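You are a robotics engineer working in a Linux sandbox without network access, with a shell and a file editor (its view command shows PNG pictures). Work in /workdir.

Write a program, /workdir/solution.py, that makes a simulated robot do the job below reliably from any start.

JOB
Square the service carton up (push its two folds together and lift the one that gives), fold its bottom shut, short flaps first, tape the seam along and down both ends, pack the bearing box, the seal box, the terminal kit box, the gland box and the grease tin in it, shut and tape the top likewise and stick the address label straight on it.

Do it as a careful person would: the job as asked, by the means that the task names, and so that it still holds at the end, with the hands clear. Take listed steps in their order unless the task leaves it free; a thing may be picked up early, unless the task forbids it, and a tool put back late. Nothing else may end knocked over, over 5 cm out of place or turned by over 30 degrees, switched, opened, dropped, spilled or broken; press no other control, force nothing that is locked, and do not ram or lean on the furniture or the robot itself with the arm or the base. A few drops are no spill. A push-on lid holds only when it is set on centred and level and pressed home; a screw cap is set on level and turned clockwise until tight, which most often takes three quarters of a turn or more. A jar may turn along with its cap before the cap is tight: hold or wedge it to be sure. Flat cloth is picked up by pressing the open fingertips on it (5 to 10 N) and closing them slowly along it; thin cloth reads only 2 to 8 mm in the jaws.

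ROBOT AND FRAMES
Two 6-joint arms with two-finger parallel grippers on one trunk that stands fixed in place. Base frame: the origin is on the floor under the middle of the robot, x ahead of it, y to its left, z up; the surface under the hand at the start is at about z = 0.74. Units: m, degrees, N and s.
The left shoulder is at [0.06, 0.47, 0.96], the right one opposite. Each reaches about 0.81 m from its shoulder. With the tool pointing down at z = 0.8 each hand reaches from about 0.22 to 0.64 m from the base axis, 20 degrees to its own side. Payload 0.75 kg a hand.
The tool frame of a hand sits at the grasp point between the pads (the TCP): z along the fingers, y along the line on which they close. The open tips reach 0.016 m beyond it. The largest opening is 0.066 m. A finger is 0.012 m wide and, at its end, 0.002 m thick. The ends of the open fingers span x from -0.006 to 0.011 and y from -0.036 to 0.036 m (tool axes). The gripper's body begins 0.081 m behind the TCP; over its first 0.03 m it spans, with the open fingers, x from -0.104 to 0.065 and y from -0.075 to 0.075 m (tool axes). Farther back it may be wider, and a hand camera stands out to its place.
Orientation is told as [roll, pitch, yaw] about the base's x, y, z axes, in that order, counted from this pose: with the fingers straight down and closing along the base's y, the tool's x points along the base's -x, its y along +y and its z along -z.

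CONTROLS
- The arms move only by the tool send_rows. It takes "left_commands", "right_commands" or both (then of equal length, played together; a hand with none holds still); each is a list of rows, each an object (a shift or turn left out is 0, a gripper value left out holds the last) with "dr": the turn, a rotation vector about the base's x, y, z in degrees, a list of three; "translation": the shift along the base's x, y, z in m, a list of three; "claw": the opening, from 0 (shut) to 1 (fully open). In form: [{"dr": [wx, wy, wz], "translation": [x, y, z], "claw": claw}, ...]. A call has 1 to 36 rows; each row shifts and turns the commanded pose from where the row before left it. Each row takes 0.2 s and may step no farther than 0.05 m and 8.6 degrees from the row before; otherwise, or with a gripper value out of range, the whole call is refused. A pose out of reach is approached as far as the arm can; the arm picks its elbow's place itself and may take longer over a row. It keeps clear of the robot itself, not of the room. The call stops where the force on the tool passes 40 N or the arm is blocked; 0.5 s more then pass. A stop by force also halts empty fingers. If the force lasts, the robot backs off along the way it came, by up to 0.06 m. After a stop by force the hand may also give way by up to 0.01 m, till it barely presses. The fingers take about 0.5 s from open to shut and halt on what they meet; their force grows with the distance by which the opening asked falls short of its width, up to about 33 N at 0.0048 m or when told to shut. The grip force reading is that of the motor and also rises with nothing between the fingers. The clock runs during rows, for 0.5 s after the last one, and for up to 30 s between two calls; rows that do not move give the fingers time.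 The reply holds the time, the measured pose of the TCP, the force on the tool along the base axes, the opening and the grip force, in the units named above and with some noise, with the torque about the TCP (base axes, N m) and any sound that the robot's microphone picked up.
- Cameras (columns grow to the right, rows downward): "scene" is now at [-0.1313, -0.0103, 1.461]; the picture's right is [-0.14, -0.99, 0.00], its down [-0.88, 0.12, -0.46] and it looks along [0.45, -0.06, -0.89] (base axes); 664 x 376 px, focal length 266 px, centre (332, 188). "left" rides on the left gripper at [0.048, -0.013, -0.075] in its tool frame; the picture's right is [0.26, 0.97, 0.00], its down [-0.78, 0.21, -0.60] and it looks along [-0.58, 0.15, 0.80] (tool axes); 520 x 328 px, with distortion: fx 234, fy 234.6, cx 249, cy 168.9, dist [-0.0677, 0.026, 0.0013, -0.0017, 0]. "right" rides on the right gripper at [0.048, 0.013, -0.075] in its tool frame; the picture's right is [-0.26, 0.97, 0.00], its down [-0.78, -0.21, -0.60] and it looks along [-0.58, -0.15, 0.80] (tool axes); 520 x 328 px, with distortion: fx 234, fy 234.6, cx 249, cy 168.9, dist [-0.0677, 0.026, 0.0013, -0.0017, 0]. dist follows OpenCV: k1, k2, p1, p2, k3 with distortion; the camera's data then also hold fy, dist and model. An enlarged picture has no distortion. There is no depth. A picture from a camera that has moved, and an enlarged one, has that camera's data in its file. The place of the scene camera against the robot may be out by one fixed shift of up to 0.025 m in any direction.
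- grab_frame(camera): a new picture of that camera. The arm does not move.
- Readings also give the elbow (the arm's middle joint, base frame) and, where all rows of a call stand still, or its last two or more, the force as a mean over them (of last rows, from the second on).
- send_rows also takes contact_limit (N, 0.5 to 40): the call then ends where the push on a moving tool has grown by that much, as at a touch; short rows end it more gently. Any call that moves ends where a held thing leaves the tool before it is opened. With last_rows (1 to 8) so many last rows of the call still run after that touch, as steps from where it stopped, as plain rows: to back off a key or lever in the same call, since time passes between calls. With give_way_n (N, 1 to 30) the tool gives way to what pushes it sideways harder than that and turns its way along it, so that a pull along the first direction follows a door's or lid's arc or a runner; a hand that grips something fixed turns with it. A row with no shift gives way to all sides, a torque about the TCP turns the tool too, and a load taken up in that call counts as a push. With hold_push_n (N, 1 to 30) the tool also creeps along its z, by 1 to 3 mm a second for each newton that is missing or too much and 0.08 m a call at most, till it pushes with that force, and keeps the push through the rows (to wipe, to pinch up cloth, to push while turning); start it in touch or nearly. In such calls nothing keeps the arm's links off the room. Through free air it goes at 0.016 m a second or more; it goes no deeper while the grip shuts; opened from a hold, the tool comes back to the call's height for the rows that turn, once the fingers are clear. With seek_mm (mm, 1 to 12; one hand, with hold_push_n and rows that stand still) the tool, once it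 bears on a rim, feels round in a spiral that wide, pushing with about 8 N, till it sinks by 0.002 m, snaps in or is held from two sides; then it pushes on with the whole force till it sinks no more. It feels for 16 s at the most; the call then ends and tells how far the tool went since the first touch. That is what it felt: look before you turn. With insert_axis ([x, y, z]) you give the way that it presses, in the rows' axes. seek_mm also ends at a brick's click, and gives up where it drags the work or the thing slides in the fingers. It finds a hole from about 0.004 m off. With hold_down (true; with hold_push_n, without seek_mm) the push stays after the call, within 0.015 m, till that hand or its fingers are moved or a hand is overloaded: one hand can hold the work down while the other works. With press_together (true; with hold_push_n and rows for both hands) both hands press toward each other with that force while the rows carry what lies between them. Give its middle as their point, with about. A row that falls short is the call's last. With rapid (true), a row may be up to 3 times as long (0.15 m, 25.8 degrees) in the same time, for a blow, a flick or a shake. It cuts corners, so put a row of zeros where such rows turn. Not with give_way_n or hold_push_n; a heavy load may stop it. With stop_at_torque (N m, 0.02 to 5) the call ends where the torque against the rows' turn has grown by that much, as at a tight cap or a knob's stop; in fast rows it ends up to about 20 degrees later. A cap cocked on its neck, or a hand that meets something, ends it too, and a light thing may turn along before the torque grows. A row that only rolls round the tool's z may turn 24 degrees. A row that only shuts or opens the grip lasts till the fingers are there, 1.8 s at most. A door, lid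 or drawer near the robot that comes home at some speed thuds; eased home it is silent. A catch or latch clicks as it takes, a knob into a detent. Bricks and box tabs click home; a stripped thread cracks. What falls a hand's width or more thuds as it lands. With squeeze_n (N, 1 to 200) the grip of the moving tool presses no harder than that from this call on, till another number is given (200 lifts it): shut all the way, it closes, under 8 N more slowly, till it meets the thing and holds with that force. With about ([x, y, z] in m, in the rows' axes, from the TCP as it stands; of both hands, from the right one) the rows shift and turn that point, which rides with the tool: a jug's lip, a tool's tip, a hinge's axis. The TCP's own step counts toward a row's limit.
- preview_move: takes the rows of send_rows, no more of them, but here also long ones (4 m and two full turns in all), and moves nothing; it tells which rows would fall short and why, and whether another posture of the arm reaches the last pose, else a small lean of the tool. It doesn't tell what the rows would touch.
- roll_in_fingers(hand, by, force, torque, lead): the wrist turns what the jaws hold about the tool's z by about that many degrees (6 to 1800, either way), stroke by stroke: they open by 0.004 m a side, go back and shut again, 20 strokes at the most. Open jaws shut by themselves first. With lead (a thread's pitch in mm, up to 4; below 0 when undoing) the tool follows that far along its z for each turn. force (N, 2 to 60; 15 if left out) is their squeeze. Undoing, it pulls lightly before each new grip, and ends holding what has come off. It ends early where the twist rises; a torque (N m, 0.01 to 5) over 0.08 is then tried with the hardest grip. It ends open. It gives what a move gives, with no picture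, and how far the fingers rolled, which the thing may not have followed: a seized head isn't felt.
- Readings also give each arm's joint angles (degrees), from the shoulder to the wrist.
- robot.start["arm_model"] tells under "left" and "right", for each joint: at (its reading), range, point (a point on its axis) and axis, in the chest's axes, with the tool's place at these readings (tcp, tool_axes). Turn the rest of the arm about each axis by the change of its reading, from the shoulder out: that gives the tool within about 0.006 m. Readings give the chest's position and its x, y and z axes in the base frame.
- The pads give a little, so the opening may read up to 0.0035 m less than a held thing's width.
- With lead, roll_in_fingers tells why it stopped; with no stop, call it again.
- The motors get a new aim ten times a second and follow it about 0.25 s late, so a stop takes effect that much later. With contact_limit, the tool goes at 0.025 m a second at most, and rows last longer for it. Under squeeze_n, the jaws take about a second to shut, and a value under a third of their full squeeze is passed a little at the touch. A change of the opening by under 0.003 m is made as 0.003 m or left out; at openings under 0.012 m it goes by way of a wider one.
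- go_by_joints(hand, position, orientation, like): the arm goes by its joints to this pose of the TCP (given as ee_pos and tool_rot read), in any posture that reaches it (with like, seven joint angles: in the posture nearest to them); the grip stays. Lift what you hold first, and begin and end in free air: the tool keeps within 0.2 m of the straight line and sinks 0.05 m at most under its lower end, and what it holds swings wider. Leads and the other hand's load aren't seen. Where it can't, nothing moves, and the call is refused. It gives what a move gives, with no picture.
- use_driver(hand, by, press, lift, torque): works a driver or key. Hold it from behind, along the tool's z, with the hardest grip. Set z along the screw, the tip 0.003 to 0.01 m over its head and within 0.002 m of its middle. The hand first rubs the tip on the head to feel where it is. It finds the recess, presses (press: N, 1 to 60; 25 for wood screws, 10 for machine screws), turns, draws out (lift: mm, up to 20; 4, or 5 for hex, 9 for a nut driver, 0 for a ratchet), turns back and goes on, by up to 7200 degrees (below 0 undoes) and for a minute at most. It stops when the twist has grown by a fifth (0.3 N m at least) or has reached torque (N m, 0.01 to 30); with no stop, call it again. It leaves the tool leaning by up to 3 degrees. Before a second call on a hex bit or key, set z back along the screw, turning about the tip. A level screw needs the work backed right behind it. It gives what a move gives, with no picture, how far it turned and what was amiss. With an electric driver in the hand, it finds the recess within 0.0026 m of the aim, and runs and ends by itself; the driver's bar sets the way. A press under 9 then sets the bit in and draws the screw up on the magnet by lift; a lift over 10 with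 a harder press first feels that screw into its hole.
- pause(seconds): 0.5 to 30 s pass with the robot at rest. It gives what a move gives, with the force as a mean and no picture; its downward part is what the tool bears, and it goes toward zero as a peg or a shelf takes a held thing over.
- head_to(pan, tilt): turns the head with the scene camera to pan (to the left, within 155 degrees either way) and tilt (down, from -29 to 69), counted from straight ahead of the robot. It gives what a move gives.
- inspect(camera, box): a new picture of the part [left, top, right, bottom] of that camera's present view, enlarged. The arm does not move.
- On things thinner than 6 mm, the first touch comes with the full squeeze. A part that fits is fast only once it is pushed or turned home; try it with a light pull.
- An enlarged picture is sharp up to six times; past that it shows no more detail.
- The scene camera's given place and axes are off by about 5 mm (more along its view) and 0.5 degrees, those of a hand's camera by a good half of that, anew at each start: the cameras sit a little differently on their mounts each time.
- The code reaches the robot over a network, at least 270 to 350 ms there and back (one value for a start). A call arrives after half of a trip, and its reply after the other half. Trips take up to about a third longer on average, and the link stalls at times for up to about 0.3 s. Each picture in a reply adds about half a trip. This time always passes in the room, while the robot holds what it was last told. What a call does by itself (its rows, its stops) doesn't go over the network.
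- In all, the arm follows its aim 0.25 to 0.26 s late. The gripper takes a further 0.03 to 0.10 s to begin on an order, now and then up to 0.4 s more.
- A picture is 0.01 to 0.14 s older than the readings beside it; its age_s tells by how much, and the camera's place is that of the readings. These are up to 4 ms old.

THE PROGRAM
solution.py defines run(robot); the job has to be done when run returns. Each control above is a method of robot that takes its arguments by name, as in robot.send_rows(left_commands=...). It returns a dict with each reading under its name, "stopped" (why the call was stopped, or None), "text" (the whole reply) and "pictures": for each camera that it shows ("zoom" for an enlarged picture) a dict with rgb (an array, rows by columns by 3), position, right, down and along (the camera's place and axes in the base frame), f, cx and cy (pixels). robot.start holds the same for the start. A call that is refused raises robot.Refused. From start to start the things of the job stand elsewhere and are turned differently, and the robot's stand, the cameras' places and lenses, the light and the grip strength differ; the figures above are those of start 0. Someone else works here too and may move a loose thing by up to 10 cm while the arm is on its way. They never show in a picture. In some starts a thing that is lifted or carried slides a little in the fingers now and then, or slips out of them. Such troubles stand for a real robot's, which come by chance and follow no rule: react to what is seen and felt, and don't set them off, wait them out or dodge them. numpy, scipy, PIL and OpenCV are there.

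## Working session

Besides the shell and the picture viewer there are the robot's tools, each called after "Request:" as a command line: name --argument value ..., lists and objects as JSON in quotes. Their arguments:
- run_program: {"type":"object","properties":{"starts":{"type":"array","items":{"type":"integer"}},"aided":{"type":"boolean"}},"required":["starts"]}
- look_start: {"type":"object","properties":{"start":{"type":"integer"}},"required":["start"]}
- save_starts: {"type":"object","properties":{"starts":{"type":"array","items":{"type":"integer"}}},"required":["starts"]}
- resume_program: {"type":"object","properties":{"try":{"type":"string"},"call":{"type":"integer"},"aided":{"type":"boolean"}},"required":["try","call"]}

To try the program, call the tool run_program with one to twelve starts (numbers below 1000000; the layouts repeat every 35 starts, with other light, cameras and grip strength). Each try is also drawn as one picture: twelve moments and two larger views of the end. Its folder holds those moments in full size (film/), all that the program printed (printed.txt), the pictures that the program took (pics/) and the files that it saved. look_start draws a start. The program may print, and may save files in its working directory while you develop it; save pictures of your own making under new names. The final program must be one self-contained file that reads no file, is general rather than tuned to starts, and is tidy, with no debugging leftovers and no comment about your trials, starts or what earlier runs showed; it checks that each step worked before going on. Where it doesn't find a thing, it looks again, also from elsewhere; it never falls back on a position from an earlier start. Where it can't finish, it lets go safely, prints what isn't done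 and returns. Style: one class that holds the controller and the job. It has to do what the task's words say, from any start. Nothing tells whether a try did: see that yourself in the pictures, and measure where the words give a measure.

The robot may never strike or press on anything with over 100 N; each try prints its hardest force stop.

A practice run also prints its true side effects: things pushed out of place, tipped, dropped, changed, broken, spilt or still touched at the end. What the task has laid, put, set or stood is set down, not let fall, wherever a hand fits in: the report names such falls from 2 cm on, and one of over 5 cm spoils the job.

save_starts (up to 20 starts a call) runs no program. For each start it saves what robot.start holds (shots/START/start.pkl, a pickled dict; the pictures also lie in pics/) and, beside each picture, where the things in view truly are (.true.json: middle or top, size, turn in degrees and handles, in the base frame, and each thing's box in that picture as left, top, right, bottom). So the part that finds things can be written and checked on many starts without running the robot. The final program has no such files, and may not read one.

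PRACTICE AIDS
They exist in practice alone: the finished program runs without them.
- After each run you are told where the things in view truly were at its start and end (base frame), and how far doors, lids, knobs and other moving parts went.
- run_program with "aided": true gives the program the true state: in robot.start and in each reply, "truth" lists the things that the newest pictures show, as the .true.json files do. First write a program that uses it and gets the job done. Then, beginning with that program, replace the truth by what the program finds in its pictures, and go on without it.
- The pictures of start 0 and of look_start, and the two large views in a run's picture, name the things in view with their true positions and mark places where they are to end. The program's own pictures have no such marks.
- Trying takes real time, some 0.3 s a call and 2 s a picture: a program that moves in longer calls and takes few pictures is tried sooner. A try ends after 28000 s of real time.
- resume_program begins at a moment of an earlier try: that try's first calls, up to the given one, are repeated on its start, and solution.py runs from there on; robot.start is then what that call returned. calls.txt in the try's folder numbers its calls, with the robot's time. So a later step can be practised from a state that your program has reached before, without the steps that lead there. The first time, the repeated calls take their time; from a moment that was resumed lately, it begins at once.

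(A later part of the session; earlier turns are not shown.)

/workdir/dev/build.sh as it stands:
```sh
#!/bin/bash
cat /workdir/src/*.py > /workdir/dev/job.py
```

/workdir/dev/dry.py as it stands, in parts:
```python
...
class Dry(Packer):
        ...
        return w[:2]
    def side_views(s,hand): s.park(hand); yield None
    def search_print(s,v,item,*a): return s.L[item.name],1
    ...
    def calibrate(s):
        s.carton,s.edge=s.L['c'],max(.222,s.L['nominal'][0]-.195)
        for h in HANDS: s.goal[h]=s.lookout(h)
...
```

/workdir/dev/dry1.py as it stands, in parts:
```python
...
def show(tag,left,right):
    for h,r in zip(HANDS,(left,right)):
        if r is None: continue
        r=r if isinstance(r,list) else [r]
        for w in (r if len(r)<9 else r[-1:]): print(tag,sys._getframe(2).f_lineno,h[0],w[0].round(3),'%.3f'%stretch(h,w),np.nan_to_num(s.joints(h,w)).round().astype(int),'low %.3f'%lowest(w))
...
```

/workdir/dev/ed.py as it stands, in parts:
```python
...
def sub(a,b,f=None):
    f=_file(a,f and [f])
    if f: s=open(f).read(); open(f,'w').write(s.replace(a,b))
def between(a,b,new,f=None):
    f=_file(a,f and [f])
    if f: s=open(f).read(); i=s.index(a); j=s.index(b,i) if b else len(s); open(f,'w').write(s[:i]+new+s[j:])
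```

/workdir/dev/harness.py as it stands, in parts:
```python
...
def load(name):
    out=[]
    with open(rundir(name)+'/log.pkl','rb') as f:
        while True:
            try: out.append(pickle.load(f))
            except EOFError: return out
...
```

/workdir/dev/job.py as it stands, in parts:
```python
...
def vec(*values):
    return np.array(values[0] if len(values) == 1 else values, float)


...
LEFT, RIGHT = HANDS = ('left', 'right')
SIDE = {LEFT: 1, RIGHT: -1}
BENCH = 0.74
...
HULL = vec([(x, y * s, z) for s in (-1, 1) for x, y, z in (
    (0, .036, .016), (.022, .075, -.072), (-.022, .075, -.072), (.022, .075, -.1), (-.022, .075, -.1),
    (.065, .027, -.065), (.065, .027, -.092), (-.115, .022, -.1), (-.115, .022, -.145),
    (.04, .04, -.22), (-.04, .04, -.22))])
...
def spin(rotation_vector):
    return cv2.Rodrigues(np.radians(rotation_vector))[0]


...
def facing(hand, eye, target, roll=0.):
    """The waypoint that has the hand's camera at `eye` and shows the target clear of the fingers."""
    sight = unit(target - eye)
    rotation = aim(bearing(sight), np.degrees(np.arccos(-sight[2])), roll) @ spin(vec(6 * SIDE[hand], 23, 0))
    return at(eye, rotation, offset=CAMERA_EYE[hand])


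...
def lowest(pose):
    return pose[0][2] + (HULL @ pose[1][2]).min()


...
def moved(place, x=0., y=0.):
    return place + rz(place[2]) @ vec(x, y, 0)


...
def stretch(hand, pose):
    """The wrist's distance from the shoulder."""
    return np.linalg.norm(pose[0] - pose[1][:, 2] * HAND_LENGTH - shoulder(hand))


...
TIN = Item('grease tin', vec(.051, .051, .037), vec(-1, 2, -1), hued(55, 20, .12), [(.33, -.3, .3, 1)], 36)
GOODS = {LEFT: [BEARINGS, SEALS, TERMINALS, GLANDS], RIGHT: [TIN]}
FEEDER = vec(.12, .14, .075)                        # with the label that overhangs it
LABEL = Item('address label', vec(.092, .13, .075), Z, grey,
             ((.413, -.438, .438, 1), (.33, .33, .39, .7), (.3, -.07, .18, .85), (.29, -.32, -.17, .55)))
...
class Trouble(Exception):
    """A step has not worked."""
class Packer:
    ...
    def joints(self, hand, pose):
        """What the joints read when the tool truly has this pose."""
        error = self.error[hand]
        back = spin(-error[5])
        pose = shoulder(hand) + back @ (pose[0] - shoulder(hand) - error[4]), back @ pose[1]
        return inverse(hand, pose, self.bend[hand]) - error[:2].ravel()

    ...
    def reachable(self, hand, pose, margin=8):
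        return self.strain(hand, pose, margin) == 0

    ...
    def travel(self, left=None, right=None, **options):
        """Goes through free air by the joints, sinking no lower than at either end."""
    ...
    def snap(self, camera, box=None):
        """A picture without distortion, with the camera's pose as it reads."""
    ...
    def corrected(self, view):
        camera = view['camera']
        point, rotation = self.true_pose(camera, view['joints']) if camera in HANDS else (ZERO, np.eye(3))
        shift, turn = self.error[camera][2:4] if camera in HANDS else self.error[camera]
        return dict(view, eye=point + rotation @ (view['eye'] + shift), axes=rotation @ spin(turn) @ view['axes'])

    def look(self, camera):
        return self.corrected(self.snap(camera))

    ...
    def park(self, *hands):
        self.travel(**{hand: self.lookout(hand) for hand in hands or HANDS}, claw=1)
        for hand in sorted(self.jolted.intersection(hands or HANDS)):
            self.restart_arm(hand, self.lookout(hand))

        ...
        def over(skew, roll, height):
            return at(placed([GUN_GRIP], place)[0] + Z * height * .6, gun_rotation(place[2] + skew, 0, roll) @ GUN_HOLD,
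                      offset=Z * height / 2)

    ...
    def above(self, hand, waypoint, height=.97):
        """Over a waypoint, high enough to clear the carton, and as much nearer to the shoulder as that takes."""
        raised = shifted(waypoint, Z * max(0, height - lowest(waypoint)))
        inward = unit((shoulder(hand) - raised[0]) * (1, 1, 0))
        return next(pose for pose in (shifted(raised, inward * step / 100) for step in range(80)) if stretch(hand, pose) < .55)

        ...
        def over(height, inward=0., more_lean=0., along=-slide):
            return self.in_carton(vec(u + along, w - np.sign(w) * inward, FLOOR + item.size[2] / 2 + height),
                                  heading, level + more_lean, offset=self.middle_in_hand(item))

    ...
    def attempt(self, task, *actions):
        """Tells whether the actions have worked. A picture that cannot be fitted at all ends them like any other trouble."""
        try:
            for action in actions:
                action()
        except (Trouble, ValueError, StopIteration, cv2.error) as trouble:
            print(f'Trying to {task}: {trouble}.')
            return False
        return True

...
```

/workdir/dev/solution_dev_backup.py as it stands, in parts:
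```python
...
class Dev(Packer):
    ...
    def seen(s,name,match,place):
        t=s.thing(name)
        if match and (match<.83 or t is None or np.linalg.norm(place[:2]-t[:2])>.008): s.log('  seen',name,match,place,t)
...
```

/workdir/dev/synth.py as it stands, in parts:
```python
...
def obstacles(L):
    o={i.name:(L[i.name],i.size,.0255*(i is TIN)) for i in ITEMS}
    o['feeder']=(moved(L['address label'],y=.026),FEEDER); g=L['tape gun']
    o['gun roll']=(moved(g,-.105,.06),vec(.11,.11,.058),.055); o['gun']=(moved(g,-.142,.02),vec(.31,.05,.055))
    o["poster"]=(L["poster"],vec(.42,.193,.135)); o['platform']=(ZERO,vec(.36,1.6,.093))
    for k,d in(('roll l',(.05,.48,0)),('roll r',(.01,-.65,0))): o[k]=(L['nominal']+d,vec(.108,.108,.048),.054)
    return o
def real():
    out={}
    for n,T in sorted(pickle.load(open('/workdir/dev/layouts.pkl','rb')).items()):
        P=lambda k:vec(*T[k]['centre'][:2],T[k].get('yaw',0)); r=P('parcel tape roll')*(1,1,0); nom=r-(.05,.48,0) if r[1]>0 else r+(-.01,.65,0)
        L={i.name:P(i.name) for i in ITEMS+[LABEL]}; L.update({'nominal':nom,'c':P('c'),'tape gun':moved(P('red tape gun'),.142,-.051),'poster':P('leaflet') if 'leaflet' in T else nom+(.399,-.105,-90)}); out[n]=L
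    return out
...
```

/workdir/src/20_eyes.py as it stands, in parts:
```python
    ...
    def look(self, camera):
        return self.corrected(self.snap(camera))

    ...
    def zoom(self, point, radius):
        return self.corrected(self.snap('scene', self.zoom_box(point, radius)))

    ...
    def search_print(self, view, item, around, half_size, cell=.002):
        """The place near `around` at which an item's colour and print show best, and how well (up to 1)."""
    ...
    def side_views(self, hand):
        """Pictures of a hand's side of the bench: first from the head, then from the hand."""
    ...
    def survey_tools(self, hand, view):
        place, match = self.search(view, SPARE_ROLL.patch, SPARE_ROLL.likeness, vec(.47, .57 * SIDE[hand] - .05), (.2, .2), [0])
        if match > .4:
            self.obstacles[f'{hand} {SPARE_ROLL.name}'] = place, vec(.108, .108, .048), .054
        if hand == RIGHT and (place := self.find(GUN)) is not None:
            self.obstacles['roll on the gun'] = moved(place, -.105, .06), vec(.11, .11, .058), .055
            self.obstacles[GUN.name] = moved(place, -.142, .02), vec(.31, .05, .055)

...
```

```bash
cd /workdir && cat dev/ed.py && PYTHONPATH=dev python3 - <<'E'
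from ed import *
between('''    def side_views(self, hand):''','''    def survey_tools(self''','''    def side_views(self, hand, sought):
        """Pictures of a hand's side of the bench, each with the middle and half size of the part that it is to show.

        The first is from the head. Then the hand looks where the items still sought were last seen, and all over.
        """
        self.park(hand)
        yield self.zoom(vec(.46, .3 * SIDE[hand], BENCH), .3), vec(.47, .3 * SIDE[hand]), (.28, .34)
        targets = [self.places[item.name][:2] for item in sought if item.name in self.places]
        for x, y in targets + list(vec([(.33, .15), (.58, .12), (.58, .42), (.33, .45), (.58, -.04)]) * (1, SIDE[hand])):
            eye = vec(x * .6 + .11, y * .6 + .15 * SIDE[hand], 1.08)
            self.travel(**{hand: facing(hand, eye, vec(x, y, BENCH))}, rest=3)
            yield self.look(hand), vec(x, y), (.22, .22)
        self.park(hand)

    def survey(self, hand, wanted):
        """Notes where the things still on a hand's side are, and looks on until the wanted items are among them."""
        unseen = [item for item in GOODS[hand] + [LABEL] * (hand == LEFT) if item.name not in self.packed]
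        best = {item.name: (None, 0) for item in unseen}
        sought = {item.name for item in wanted} & set(best)
        for count, (view, *part) in enumerate(self.side_views(hand, sought)):
            for item in (item for item in unseen if item.name in best):
                place, match = best[item.name] = max(best[item.name], self.search_print(view, item, *part), key=lambda fit: fit[1])
                if match > max(.68, .78 - .025 * count):
                    del best[item.name]
                    sought.discard(item.name)
                    self.places[item.name] = place
                    self.obstacles[item.name] = ((moved(place, y=.015), FEEDER) if item is LABEL else
                                                 (place, item.size, item.size[0] / 2 * (item is TIN)))
                self.seen(item.name, match, place)  #dev
            if count == 0:
                self.survey_tools(hand, view)
            if not sought:
                return
        raise Trouble(' and '.join(f'the {name}' for name in sorted(sought)) + ' cannot be seen')

''')
E
grep -n "def side_views" -A40 src/20_eyes.py | tail -8
```

```text
"sub(a,b): replaces a unique text in src/*.py; between(a,b,new): from a up to b. Failures are reported, the rest goes on."
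import glob
def _file(a,files):
    hit=[f for f in files or sorted(glob.glob('/workdir/src/*.py')) if a in open(f).read()]
    if len(hit)!=1 or open(hit[0]).read().count(a)!=1: print('FAILED',len(hit),repr(a[:90])); return None
    return hit[0]
def sub(a,b,f=None):
    f=_file(a,f and [f])
    if f: s=open(f).read(); open(f,'w').write(s.replace(a,b))
def between(a,b,new,f=None):
    f=_file(a,f and [f])
    if f: s=open(f).read(); i=s.index(a); j=s.index(b,i) if b else len(s); open(f,'w').write(s[:i]+new+s[j:])
137-        raise Trouble(' and '.join(f'the {name}' for name in sorted(sought)) + ' cannot be seen')
138-
139-    def survey_tools(self, hand, view):
140-        place, match = self.search(view, SPARE_ROLL.patch, SPARE_ROLL.likeness, vec(.47, .57 * SIDE[hand] - .05), (.2, .2), [0])
141-        if match > .4:
142-            self.obstacles[f'{hand} {SPARE_ROLL.name}'] = place, vec(.108, .108, .048), .054
143-        if hand == RIGHT and (place := self.find(GUN)) is not None:
144-            self.obstacles['roll on the gun'] = moved(place, -.105, .06), vec(.11, .11, .058), .055
```

```bash
cd /workdir && PYTHONPATH=dev python3 - <<'E'
from ed import *
between('''    def side_views(self, hand, sought):''','''    def survey_tools(self''','''    def side_views(self, hand, sought):
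        """Pictures of a hand's side of the bench, each with the middle and half size of the part that it is to show.

        The first is from the head. Then the hand looks where the things still sought were last seen, and all over.
        """
        self.park(hand)
        yield self.zoom(vec(.46, .3 * SIDE[hand], BENCH), .3), vec(.47, .3 * SIDE[hand]), (.28, .34)
        spread = vec([(.33, .15), (.58, .12), (.58, .42), (.33, .45), (.58, -.04)]) * (1, SIDE[hand])
        for x, y in [self.places[name][:2] for name in sought if name in self.places] + list(spread):
            eye = vec(x * .6 + .11, y * .6 + .15 * SIDE[hand], 1.08)
            self.travel(**{hand: facing(hand, eye, vec(x, y, BENCH))}, rest=3)
            yield self.look(hand), vec(x, y), (.22, .22)
        self.park(hand)

    def survey(self, hand, wanted):
        """Notes where the things still on a hand's side are, and looks on until the wanted items are among them."""
        items = [item for item in GOODS[hand] + [LABEL] * (hand == LEFT) if item.name not in self.packed]
        best = {item.name: (None, 0) for item in items}
        sought = [item.name for item in wanted if item.name in best]
        for count, (view, *part) in enumerate(self.side_views(hand, sought)):
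            for item in (item for item in items if item.name in best):
                place, match = best[item.name] = max(best[item.name], self.search_print(view, item, *part), key=lambda fit: fit[1])
                if match > max(.68, .78 - .025 * count):
                    self.places[item.name] = best.pop(item.name)[0]
                    self.obstacles[item.name] = ((moved(place, y=.015), FEEDER) if item is LABEL else
                                                 (place, item.size, item.size[0] / 2 * (item is TIN)))
                self.seen(item.name, match, place)  #dev
            if count == 0:
                self.survey_tools(hand, view)
            sought[:] = [name for name in sought if name in best]
            if not sought:
                return
        raise Trouble(' and '.join(f'the {name}' for name in sought) + ' cannot be seen')

''')
E
sed -i 's/    def side_views(s,hand): s.park(hand); yield None/    def side_views(s,hand,so): s.park(hand); yield None,0,0/' dev/dry.py
dev/build.sh; cd dev; python3 - <<'E'
from dry import *
s=Dry(synth.real()[25]); s.calibrate()
for hand in HANDS:
  for a,b,c,z in ((.6,.11,.15,1.08),(.5,.14,.2,1.1)):
    print(hand,a)
    for y in (-.12,-.04,.05,.15,.3,.45,.6):
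        o=[]
        for x in (.22,.33,.45,.58,.68):
            w=facing(hand,vec(x*a+b,(y*a+c)*SIDE[hand],z),vec(x,y*SIDE[hand],BENCH)); q=s.joints(hand,w)
            o.append('%.2f %s low%.2f x%.2f q5=%4.0f'%(stretch(hand,w),'ok' if s.reachable(hand,w) else 'NO',lowest(w),(w[0]+HULL@w[1].T)[:,0].max(),q[4]))
        print(y,' | '.join(o))
  break
E
```

```text
left 0.6
-0.12 0.53 ok low0.99 x0.33 q5=  86 | 0.56 ok low0.99 x0.40 q5=  90 | 0.60 NO low0.99 x0.49 q5=  98 | 0.64 NO low1.00 x0.57 q5= nan | 0.67 NO low1.00 x0.64 q5= nan
-0.04 0.50 ok low0.99 x0.33 q5=  86 | 0.53 ok low0.99 x0.41 q5=  89 | 0.57 NO low0.99 x0.49 q5=  93 | 0.61 NO low0.99 x0.58 q5= nan | 0.65 NO low1.00 x0.65 q5= nan
0.05 0.47 ok low0.98 x0.33 q5=  86 | 0.50 ok low0.98 x0.41 q5=  89 | 0.54 ok low0.98 x0.49 q5=  92 | 0.59 NO low0.99 x0.59 q5=  98 | 0.63 NO low0.99 x0.66 q5= nan
0.15 0.43 ok low0.98 x0.32 q5=  87 | 0.47 ok low0.98 x0.41 q5=  90 | 0.52 ok low0.98 x0.51 q5=  92 | 0.56 ok low0.99 x0.61 q5=  94 | 0.60 NO low0.99 x0.68 q5= 103
0.3 0.35 ok low0.97 x0.30 q5=  86 | 0.43 ok low0.97 x0.44 q5=  94 | 0.48 ok low0.98 x0.55 q5=  92 | 0.53 ok low0.98 x0.63 q5=  91 | 0.57 NO low0.99 x0.68 q5=  93
0.45 0.25 ok low0.97 x0.28 q5=  72 | 0.36 ok low0.97 x0.42 q5=  82 | 0.44 ok low0.98 x0.54 q5=  85 | 0.51 ok low0.98 x0.62 q5=  86 | 0.55 ok low0.99 x0.68 q5=  88
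0.6 0.29 ok low0.98 x0.30 q5=  79 | 0.35 ok low0.98 x0.39 q5=  77 | 0.42 ok low0.98 x0.49 q5=  79 | 0.49 ok low0.99 x0.59 q5=  80 | 0.54 ok low0.99 x0.66 q5=  83
left 0.5
-0.12 0.49 ok low1.02 x0.34 q5=  81 | 0.52 ok low1.02 x0.40 q5=  82 | 0.55 ok low1.02 x0.47 q5=  84 | 0.58 NO low1.02 x0.54 q5=  88 | 0.61 NO low1.03 x0.60 q5= nan
-0.04 0.47 ok low1.01 x0.34 q5=  83 | 0.50 ok low1.01 x0.40 q5=  84 | 0.53 ok low1.01 x0.47 q5=  85 | 0.56 ok low1.02 x0.54 q5=  87 | 0.59 NO low1.02 x0.61 q5=  91
0.05 0.44 ok low1.01 x0.33 q5=  85 | 0.48 ok low1.01 x0.40 q5=  86 | 0.51 ok low1.01 x0.48 q5=  86 | 0.55 ok low1.01 x0.56 q5=  87 | 0.58 NO low1.02 x0.62 q5=  88
0.15 0.42 ok low1.00 x0.33 q5=  88 | 0.45 ok low1.00 x0.41 q5=  89 | 0.49 ok low1.00 x0.49 q5=  89 | 0.53 ok low1.01 x0.58 q5=  87 | 0.56 ok low1.01 x0.63 q5=  87
0.3 0.36 ok low1.00 x0.31 q5=  89 | 0.43 ok low1.00 x0.42 q5=  95 | 0.47 ok low1.00 x0.53 q5=  92 | 0.51 ok low1.01 x0.60 q5=  88 | 0.54 ok low1.01 x0.64 q5=  86
0.45 0.27 ok low0.99 x0.27 q5=  73 | 0.38 ok low0.99 x0.43 q5=  88 | 0.44 ok low1.00 x0.53 q5=  89 | 0.49 ok low1.00 x0.59 q5=  85 | 0.52 ok low1.01 x0.64 q5=  83
0.6 0.31 ok low1.00 x0.30 q5=  82 | 0.36 ok low1.00 x0.38 q5=  81 | 0.42 ok low1.00 x0.48 q5=  81 | 0.48 ok low1.01 x0.57 q5=  80 | 0.52 ok low1.01 x0.62 q5=  79
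```

```bash
cd /workdir && PYTHONPATH=dev python3 - <<'E'
from ed import *
sub('''            eye = vec(x * .6 + .11, y * .6 + .15 * SIDE[hand], 1.08)
            self.travel(**{hand: facing(hand, eye, vec(x, y, BENCH))}, rest=3)
            yield self.look(hand), vec(x, y), (.22, .22)
''','''            eye = vec(x / 2 + .14, y / 2 + .2 * SIDE[hand], 1.1)
            self.travel(**{hand: self.above(hand, facing(hand, eye, vec(x, y, BENCH)))}, rest=3)
            yield self.look(hand, [130, 0, 390, 164]), vec(x, y), (.15, .15)
            yield self.look(hand), vec(x, y), (.24, .24)
''')
sub('''    def look(self, camera):
        return self.corrected(self.snap(camera))''','''    def look(self, camera, box=None):
        return self.corrected(self.snap(camera, box))''')
sub("max(.68, .78 - .025 * count)","max(.68, .78 - .0125 * count)")
E
dev/build.sh; cd dev; python3 - <<'E'
from job import *
for hand in HANDS:
    # pixel of the target in the hand camera
    right=vec(.26*SIDE[hand],.97,0); down=vec(-.78,.21*SIDE[hand],-.6); along=vec(-.58,.15*SIDE[hand],.8)
    d=spin(vec(6*SIDE[hand],23,0)).T@Z
    print(hand,249+234*(d@right)/(d@along),169+234*(d@down)/(d@along))
E
cd ..; python3 dev/go.py; grep -n "def balanced" -A7 src/20_eyes.py
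```

```text
left 248.34792057776392 115.2758321025862
right 249.65207942223608 115.2758321025862
58:    def balanced(self, view, colours):
59-        """Colours as multiples of the bench's."""
60-        seen = sample(view['rgb'], project(view, block(np.arange(.32, .62, .01), np.arange(-.5, .5, .01), [BENCH])))
61-        seen = seen[seen.max(1) > np.nanmedian(seen.max(1)) / 2]
62-        tinge = np.ptp(seen, axis=1) / seen.max(1)
63-        return colours / np.median(seen[tinge <= np.percentile(tinge, 40)], 0)
64-
65-    def search_print(self, view, item, around, half_size, cell=.002):
```

```bash
cd /workdir && PYTHONPATH=dev python3 - <<'E'
from ed import *
sub("[130, 0, 390, 164]","[120, 20, 380, 184]")
sub("except (Trouble, ValueError, StopIteration, cv2.error)","except (Trouble, ValueError, IndexError, StopIteration, cv2.error)")
E
python3 dev/go.py -l 19
```

```text
(no output)
```

Request:
run_program --starts '[25]' --aided true

```text
start 25: the program ran to its end; ended at 1385 s after 708 calls; force stops 1, the hardest at 40 N; side effects: sp carton front top is still touched; picture: runs/120_start25/film.png
truly, at the start (base frame, m): bearing box middle [0.378, 0.214, 0.757], turned -71.0 degrees; service carton inside top [0.274, 0.006, 0.828], turned -73.0 degrees; seal box middle [0.271, 0.331, 0.752], turned -99.0 degrees; terminal kit box middle [0.552, 0.015, 0.758], turned -1.0 degrees; gland box middle [0.451, 0.311, 0.756], turned -73.0 degrees; grease tin middle [0.261, -0.359, 0.758], turned -73.0 degrees; address label middle [0.555, 0.289, 0.815], turned -75.0 degrees; service carton back wall middle [0.367, -0.143, 0.752], turned to 178.0 degrees (shut 90.0, open 0.0); service carton back bottom flap middle [0.277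, -0.17, 0.752], turned to 0.0 degrees (shut 90.0, open 0.0); service carton back top flap middle [0.456, -0.115, 0.752], turned to 0.0 degrees (shut 90.0, open 0.0); service carton left wall middle [0.306, 0.053, 0.749], turned to 2.0 degrees (shut 90.0, open 0.0); service carton front bottom flap middle [0.227, -0.008, 0.742], turned to 0.0 degrees (shut 90.0, open 0.0); service carton front top flap middle [0.406, 0.048, 0.742], turned to 0.0 degrees (shut 90.0, open 0.0); service carton left bottom flap middle [0.22, 0.027, 0.749], turned to 0.0 degrees (shut 90.0, open 0.0); service carton left top flap middle [0.392, 0.08, 0.749], turned to 0.0 degrees (shut 90.0, open 0.0); label feeder middle [0.58, 0.296, 0.777], turned -75.0 degrees
truly, at the end (base frame, m): service carton middle [0.39, -0.088, 0.792], turned -154.0 degrees; bearing box middle [0.377, 0.037, 0.766], turned -63.0 degrees; service carton inside top [0.352, -0.009, 0.749], turned -154.0 degrees; seal box middle [0.284, -0.086, 0.76], turned -145.0 degrees; terminal kit box middle [0.342, -0.058, 0.765], turned 29.0 degrees; gland box middle [0.405, -0.029, 0.764], turned -154.0 degrees; grease tin middle [0.261, -0.359, 0.758], turned -73.0 degrees; address label middle [0.555, 0.289, 0.815], turned -75.0 degrees; service carton front top flap middle [0.403, -0.115, 0.875], turned to -42.1 degrees (shut 90.0, open 0.0); service carton back top flap middle [0.307, 0.07, 0.888], turned to -7.9 degrees (shut 90.0, open 0.0); service carton right top flap middle [0.24, -0.065, 0.883], turned to 0.0 degrees (shut 90.0, open 0.0); service carton left top flap middle [0.46, 0.041, 0.883], turned to -0.0 degrees (shut 90.0, open 0.0); service carton front bottom flap middle [0.371, -0.048, 0.742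], turned to 89.2 degrees (shut 90.0, open 0.0); service carton back wall middle [0.309, 0.066, 0.795], turned to 92.3 degrees (shut 90.0, open 0.0); service carton left wall middle [0.459, 0.042, 0.794], turned to 87.7 degrees (shut 90.0, open 0.0); service carton right wall middle [0.239, -0.064, 0.794], turned to 87.7 degrees (shut 90.0, open 0.0)
truly, parts that move: service carton back wall turns from 90 (shut) to 0 (open) degrees: 178 at the start, 45 to 178 on the way, 92.3 at the end; service carton back bottom flap turns from 90 (shut) to 0 (open) degrees: 0 at the start, 0 to 90.3 on the way, 89.2 at the end; service carton back top flap turns from 90 (shut) to 0 (open) degrees: 0 at the start, -29.1 to 3 on the way, -7.9 at the end; service carton left wall turns from 90 (shut) to 0 (open) degrees: 2 at the start, 2 to 135 on the way, 87.7 at the end; service carton front bottom flap turns from 90 (shut) to 0 (open) degrees: 0 at the start, -0.5 to 90.3 on the way, 89.2 at the end; service carton front top flap turns from 90 (shut) to 0 (open) degrees: 0 at the start, -73.1 to 4.2 on the way, -42.1 at the end; service carton left bottom flap turns from 90 (shut) to 0 (open) degrees: 0 at the start, -40.1 to 151.2 on the way, 89.7 at the end; service carton left top flap turns from 90 (shut) to 0 (open) degrees: 0 at the start, -0.1 to 0 on the way, -0 at the end
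Trying to pick up the terminal kit box: the left arm cannot reach [0.331 0.256 0.767].
END 20
```

```bash
cd /workdir && grep -nE "STOP|TROUBLE|seen|aside|room|STEP (3|4|8|9|10|11|18|19)" runs/120_start25/dbg.txt | cut -c1-260; sed -n '/STEP 18/,/STEP 19/p' runs/120_start25/dbg.txt | cut -c1-240
```

```text
4:[47] STEP 1 make_room t 135.6
7:[60] STOP stopped in row 2 (right hand): the force on the tool passed its limit at 40 N (the readings are from after the stop); the commanded pose is now the measured one []
23:[144] STEP 3 make_room t 316.7
24:[146]   seen terminal kit box 608m [215m 331m 83.4] [552m 15m 758m -1000m 0]
25:[150]   seen grease tin 966m [260m -368m 287.2] [261m -359m 758m -73 0]
28:[152] STEP 4 stand_up t 337.5
46:[252] STEP 8 hold_flaps t 524
49:[267] STEP 9 take_gun t 556.5
55:[287] STEP 10 tape_seam t 605.5
106:[376] STEP 11 put_gun_back t 733.6
123:[447]   seen terminal kit box 608m [215m 337m 83.6] [552m 15m 758m -1000m 0]
131:[481]   seen terminal kit box 607m [215m 338m 83.4] [552m 15m 758m -1000m 0]
132:[481] room 10m [360 16 0 0 0]
143:[527]   seen terminal kit box 598m [212m 332m 81.6] [552m 15m 758m -1000m 0]
144:[527] room -1 None
145:[527] aside seal box [265m 332m 261.2] [341m 260m -126.8] [90 0 0 0 0] [90 0 0 0 0]
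150:[555]   seen terminal kit box 603m [344m 292m 329.3] [552m 15m 758m -1000m 0]
151:[555] room 6m [90 17 0 0 0]
161:[597] STEP 18 pack_terminals t 1188.6
162:[602]   seen terminal kit box 536m [620m 376m 12.4] [552m 15m 758m -1000m 0]
163:[604] room -1 None
164:[604] aside terminal kit box [554m 18m -1257m] [341m 240m -159.3] [270 40 20 0 -12m] [90 40 0 0 0]
167:[624] TROUBLE in fetch the left arm cannot reach [0.331 0.256 0.767]
168:[630] room 10m [270 21 0 0 0]
177:[668] STEP 19 pack_glands t 1314.9
178:[673] room 10m [90 22 0 0 0]
[597] STEP 18 pack_terminals t 1188.6
[602]   seen terminal kit box 536m [620m 376m 12.4] [552m 15m 758m -1000m 0]
[604] room -1 None
[604] aside terminal kit box [554m 18m -1257m] [341m 240m -159.3] [270 40 20 0 -12m] [90 40 0 0 0]
[607] over terminal kit box [555m 16m -892m] 813m [552m 15m 758m -1000m 0]
[613] gripped 54m | lag -1 1 -1; 3 1 -1; | [350m -13m 749m -155 91] bb=90 bt=-8 fb=90 ft=-43 lb=90 rb=90 rw=88
[624] TROUBLE in fetch the left arm cannot reach [0.331 0.256 0.767]
[630] room 10m [270 21 0 0 0]
[633] carton [347m -15m 25.2 3.6 832m -44 4.3] [611m 817m] | [350m -13m 749m -155 91] bb=90 bt=-8 fb=89 ft=-43 lb=90 rb=90 rw=88
[636] over terminal kit box [346m 235m 32.6] 842m [344m 235m 758m 32 0]
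[644] gripped 49m | lag -1 0 -0; 4 1 -2; | [350m -13m 749m -155 91] bb=90 bt=-8 fb=89 ft=-43 lb=90 rb=90 rw=88
[647] held [-0m -0m -0m -419m -274m 271m] 821m 49m [344m 234m 966m 33 0]
[649] held [0m -1m -0m -561m 155m -555m] 811m 49m [335m -48m 971m 25 8]
[663] rests at 8m
[665] set | lag 1 2 0; 5 0 -2; | [349m -13m 749m -155 91] bb=89 bt=-8 fb=89 ft=-42 lb=90 rb=90 rw=88
[668] packed terminal kit box [-18m -36m 0] 842m 845m [343m -58m 766m 25 6]
[668] STEP 19 pack_glands t 1314.9
```

```bash
cd /workdir && sed -n 4,10p runs/120_start25/dbg.txt | cut -c1-250; cd dev; python3 - <<'E'
import harness,numpy as np
L=harness.load('120')
for i in range(54,66):
    n,kw,r=L[i]
    if isinstance(r,str): continue
    print(i,n,len(kw.get('right_commands',[])),np.round(np.sum([x['translation'] for x in kw.get('right_commands',[])],0),4) if kw.get('right_commands') else '',r['right_ee_pos'],r['right_ft_force'],r['left_ee_pos'],r['left_ft_force'],(r['stopped'] or '')[:30])
for i in range(618,627):
    n,kw,r=L[i]
    print(i,n,r['left_ee_pos'],r['left_opening'],r['left_joint angles'])
E
grep -n "def drag_flat" -A20 ../src/30_erect.py; grep -n "def pick_up" -A32 ../src/50_pack.py
```

```text
[47] STEP 1 make_room t 135.6
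[53] tape gun [634m -377m 17] 625m 1 | [481m -372m 769m 17 0]
[53] drag [319m 22m -72.7] [336m 22m -90]
[60] STOP stopped in row 2 (right hand): the force on the tool passed its limit at 40 N (the readings are from after the stop); the commanded pose is now the measured one []
[68] carton [333m 21m -88.4] [905m 1 1] | [331m 19m 742m -88 0]
[74] tape gun [633m -377m 16.9] 622m 980m | [481m -372m 769m 17 0]
[74] plan 0 66m platform:12m bearing box:13m
54 send_rows 19 [ 0.0572  0.0862 -0.2722] [0.348, -0.1868, 0.844] [2.0, -0.5, 3.9] [0.2659, 0.0943, 0.8458] [1.5, -0.9, 3.6] 
55 send_rows 7 [-0.0006  0.0006 -0.0649] [0.3467, -0.1851, 0.7778] [-0.3, -0.1, 4.2] [0.2679, 0.095, 0.7794] [1.4, -2.1, 3.9] 
56 send_rows 2 [ 0.0033 -0.0004  0.0076] [0.3465, -0.1858, 0.7774] [5.3, 4.0, -4.3] [0.2673, 0.0956, 0.7792] [3.1, -5.7, -4.6] 
57 send_rows 5 [-0.0064 -0.0048 -0.0291] [0.3447, -0.1881, 0.767] [-3.6, -6.2, 27.9] [0.265, 0.0991, 0.7642] [-1.9, 6.5, 21.2] 
58 send_rows 17 [-0.0619  0.0026  0.0072] [0.2963, -0.1907, 0.7677] [10.0, 0.4, 5.7] [0.2857, 0.1062, 0.7657] [-6.0, 5.3, 13.1] 
59 send_rows 6 [ 0.0181 -0.0008 -0.0047] [0.2974, -0.1904, 0.7673] [-14.6, -18.7, 29.2] [0.2898, 0.1056, 0.7653] [-15.8, 15.9, 25.0] 
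60 send_rows 2 [ 0.0021  0.0055 -0.    ] [0.3007, -0.1865, 0.7681] [4.7, 4.6, 0.2] [0.3002, 0.1077, 0.7661] [5.5, -1.5, 1.0] stopped in row 2 (right hand):
61 send_rows 3 [ 0.0016  0.0049 -0.0072] [0.3008, -0.1862, 0.7675] [-6.7, -9.7, 19.5] [0.3029, 0.106, 0.7667] [-4.3, 3.2, 8.9] 
62 send_rows 9 [0.0074 0.0025 0.0941] [0.3056, -0.1851, 0.8453] [-0.7, 0.8, -7.4] [0.307, 0.1061, 0.8493] [0.0, 0.3, -6.3] 
63 send_rows 14 [-0.0183 -0.0923  0.2652] [0.291, -0.2703, 1.1142] [0.0, 1.1, -5.9] [0.2792, 0.2476, 1.1313] [0.6, -0.7, -5.4] 
64 go_by_joints 0  [0.2911, -0.2704, 1.1146] [0.9, 0.6, -5.3] [0.287, 0.2546, 1.1292] [2.4, -1.6, 5.0] 
65 go_by_joints 0  [0.2923, -0.2698, 1.1137] [3.4, 1.9, 5.0] [0.2874, 0.2547, 1.1281] [4.6, -1.2, 4.9] 
618 send_rows [0.3393, 0.2607, 0.7993] 0.0517 [31.0, 14.2, 0.0, 148.4, 154.6, 24.7, -168.9]
619 send_rows [0.3397, 0.2615, 0.7991] 0.0517 [30.8, 14.2, 0.0, 148.4, 154.3, 24.7, -168.8]
620 send_rows [0.3411, 0.2632, 0.7944] 0.0517 [30.7, 15.5, 0.0, 148.4, 156.8, 25.8, -170.9]
621 send_rows [0.34, 0.2628, 0.7888] 0.0517 [30.7, 16.8, 0.0, 148.3, 157.1, 26.7, -171.6]
622 send_rows [0.3404, 0.2634, 0.7835] 0.0517 [30.5, 18.2, 0.0, 148.2, 157.7, 27.8, -172.4]
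623 send_rows [0.3414, 0.2631, 0.7786] 0.0517 [30.5, 19.6, 0.0, 147.9, 158.7, 29.0, -173.5]
624 send_rows [0.3418, 0.263, 0.775] 0.0517 [30.5, 20.6, 0.0, 147.8, 159.3, 29.9, -174.5]
625 send_rows [0.3427, 0.2625, 0.7746] 0.0647 [30.7, 20.7, 0.0, 147.5, 159.6, 29.5, -174.7]
626 send_rows [0.3296, 0.2732, 0.8008] 0.0647 [29.8, 12.6, 0.0, 151.6, 155.4, 26.3, -171.1]
168:    def drag_flat(self, end):
169-        """Slides the flat carton under one fingertip of each hand: first sideways, then toward the robot."""
170-        def on_top(place, height=0.):
171-            turn = rz(place[2])
172-            return [at(spot(place, .009 + height) + turn @ vec(.06 - .14 * SIDE[hand], -.03, 0),
173-                       turn @ aim(90 - 90 * SIDE[hand], 20, -90 * SIDE[hand]), -Z * 6 * (height == 0)) for hand in HANDS]
174-
175-        self.travel(*on_top(self.carton, .08), claw=0)
176-        self.move(*on_top(self.carton, .015), speed=.06)
177-        self.settle(*HANDS)
178-        self.move(*on_top(self.carton), rows=4)
179-        for place in (np.r_[self.carton[0], end[1:]], end):
180-            self.move(*on_top(place), speed=.02, turning=8)
181-        self.settle(*HANDS, rounds=1, along=(X, Y))
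182-        self.move(*on_top(end, .08), speed=.05)
183-        self.carton = end
184-        self.find_again()
185-
186-    def make_room(self):
187-        """Chooses where the work is to be done, and moves aside the goods that lie in its way."""
188-        for _ in range(8):
162:    def pick_up(self, hand, item, grasp):
163-        place, width = self.hover(hand, item, self.grasp_pose(item, self.places[item.name], grasp, .045)), item.size[0]
164-        self.move(**{hand: self.grasp_pose(item, place, grasp, .024)}, speed=.06,
165-                  claw=1 if grasp.skew or grasp.roll else min(1, (width + .012) / OPENING))
166-        self.settle(hand)
167-        for back in (.01, 0):
168-            self.move(**{hand: self.grasp_pose(item, place, grasp, back)}, speed=.04)
169-            if self.lag(hand)[2] < -.005:
170-                self.missed.append((item.name, grasp.skew, grasp.roll))
171-                raise Trouble(f'the fingers do not get down beside the {item.name}')
172-        self.settle(hand, rounds=1)
173-        self.grip(0, hand)
174-        self.note('gripped', self.opening(hand), at=spot(place), radius=.1)  #dev
175-        if not -.006 < self.opening(hand) - width < (.009 if grasp.skew or grasp.roll else .004):
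176-            self.missed.append((item.name, grasp.skew, grasp.roll))
177-            raise Trouble(f'the {item.name} is not in the fingers')
178-        grasp = grasp._replace(skew=grasp.skew * (self.opening(hand) > width + .003))
179-        point, rotation = self.grasp_pose(item, place, grasp)[:2]
180-        self.in_hand = (spot(place, item.size[2]) - point) @ rotation, rotation.T @ rz(place[2])
181-        self.load[hand] = 1, ZERO
182-        self.shift(**{hand: Z * .05}, speed=.06)
183-        self.move(**{hand: self.above(hand, self.goal[hand])})
184-        return grasp
185-
186-    def measure_held(self, hand, item):
187-        """Sees how the item sits in the fingers."""
188-        view, (point, rotation), (origin, axes) = self.look(hand), self.pose(hand), self.in_hand
189-
190-        def held(values):
191-            return values[:3] + spin(values[3:]) @ origin, spin(values[3:]) @ axes
192-
193-        values, match = fit_print(view, item, lambda values: (point + rotation @ held(values)[0], rotation @ held(values)[1]),
194-                                  vec(.004, .002, .003, 4, 6, 3))
```

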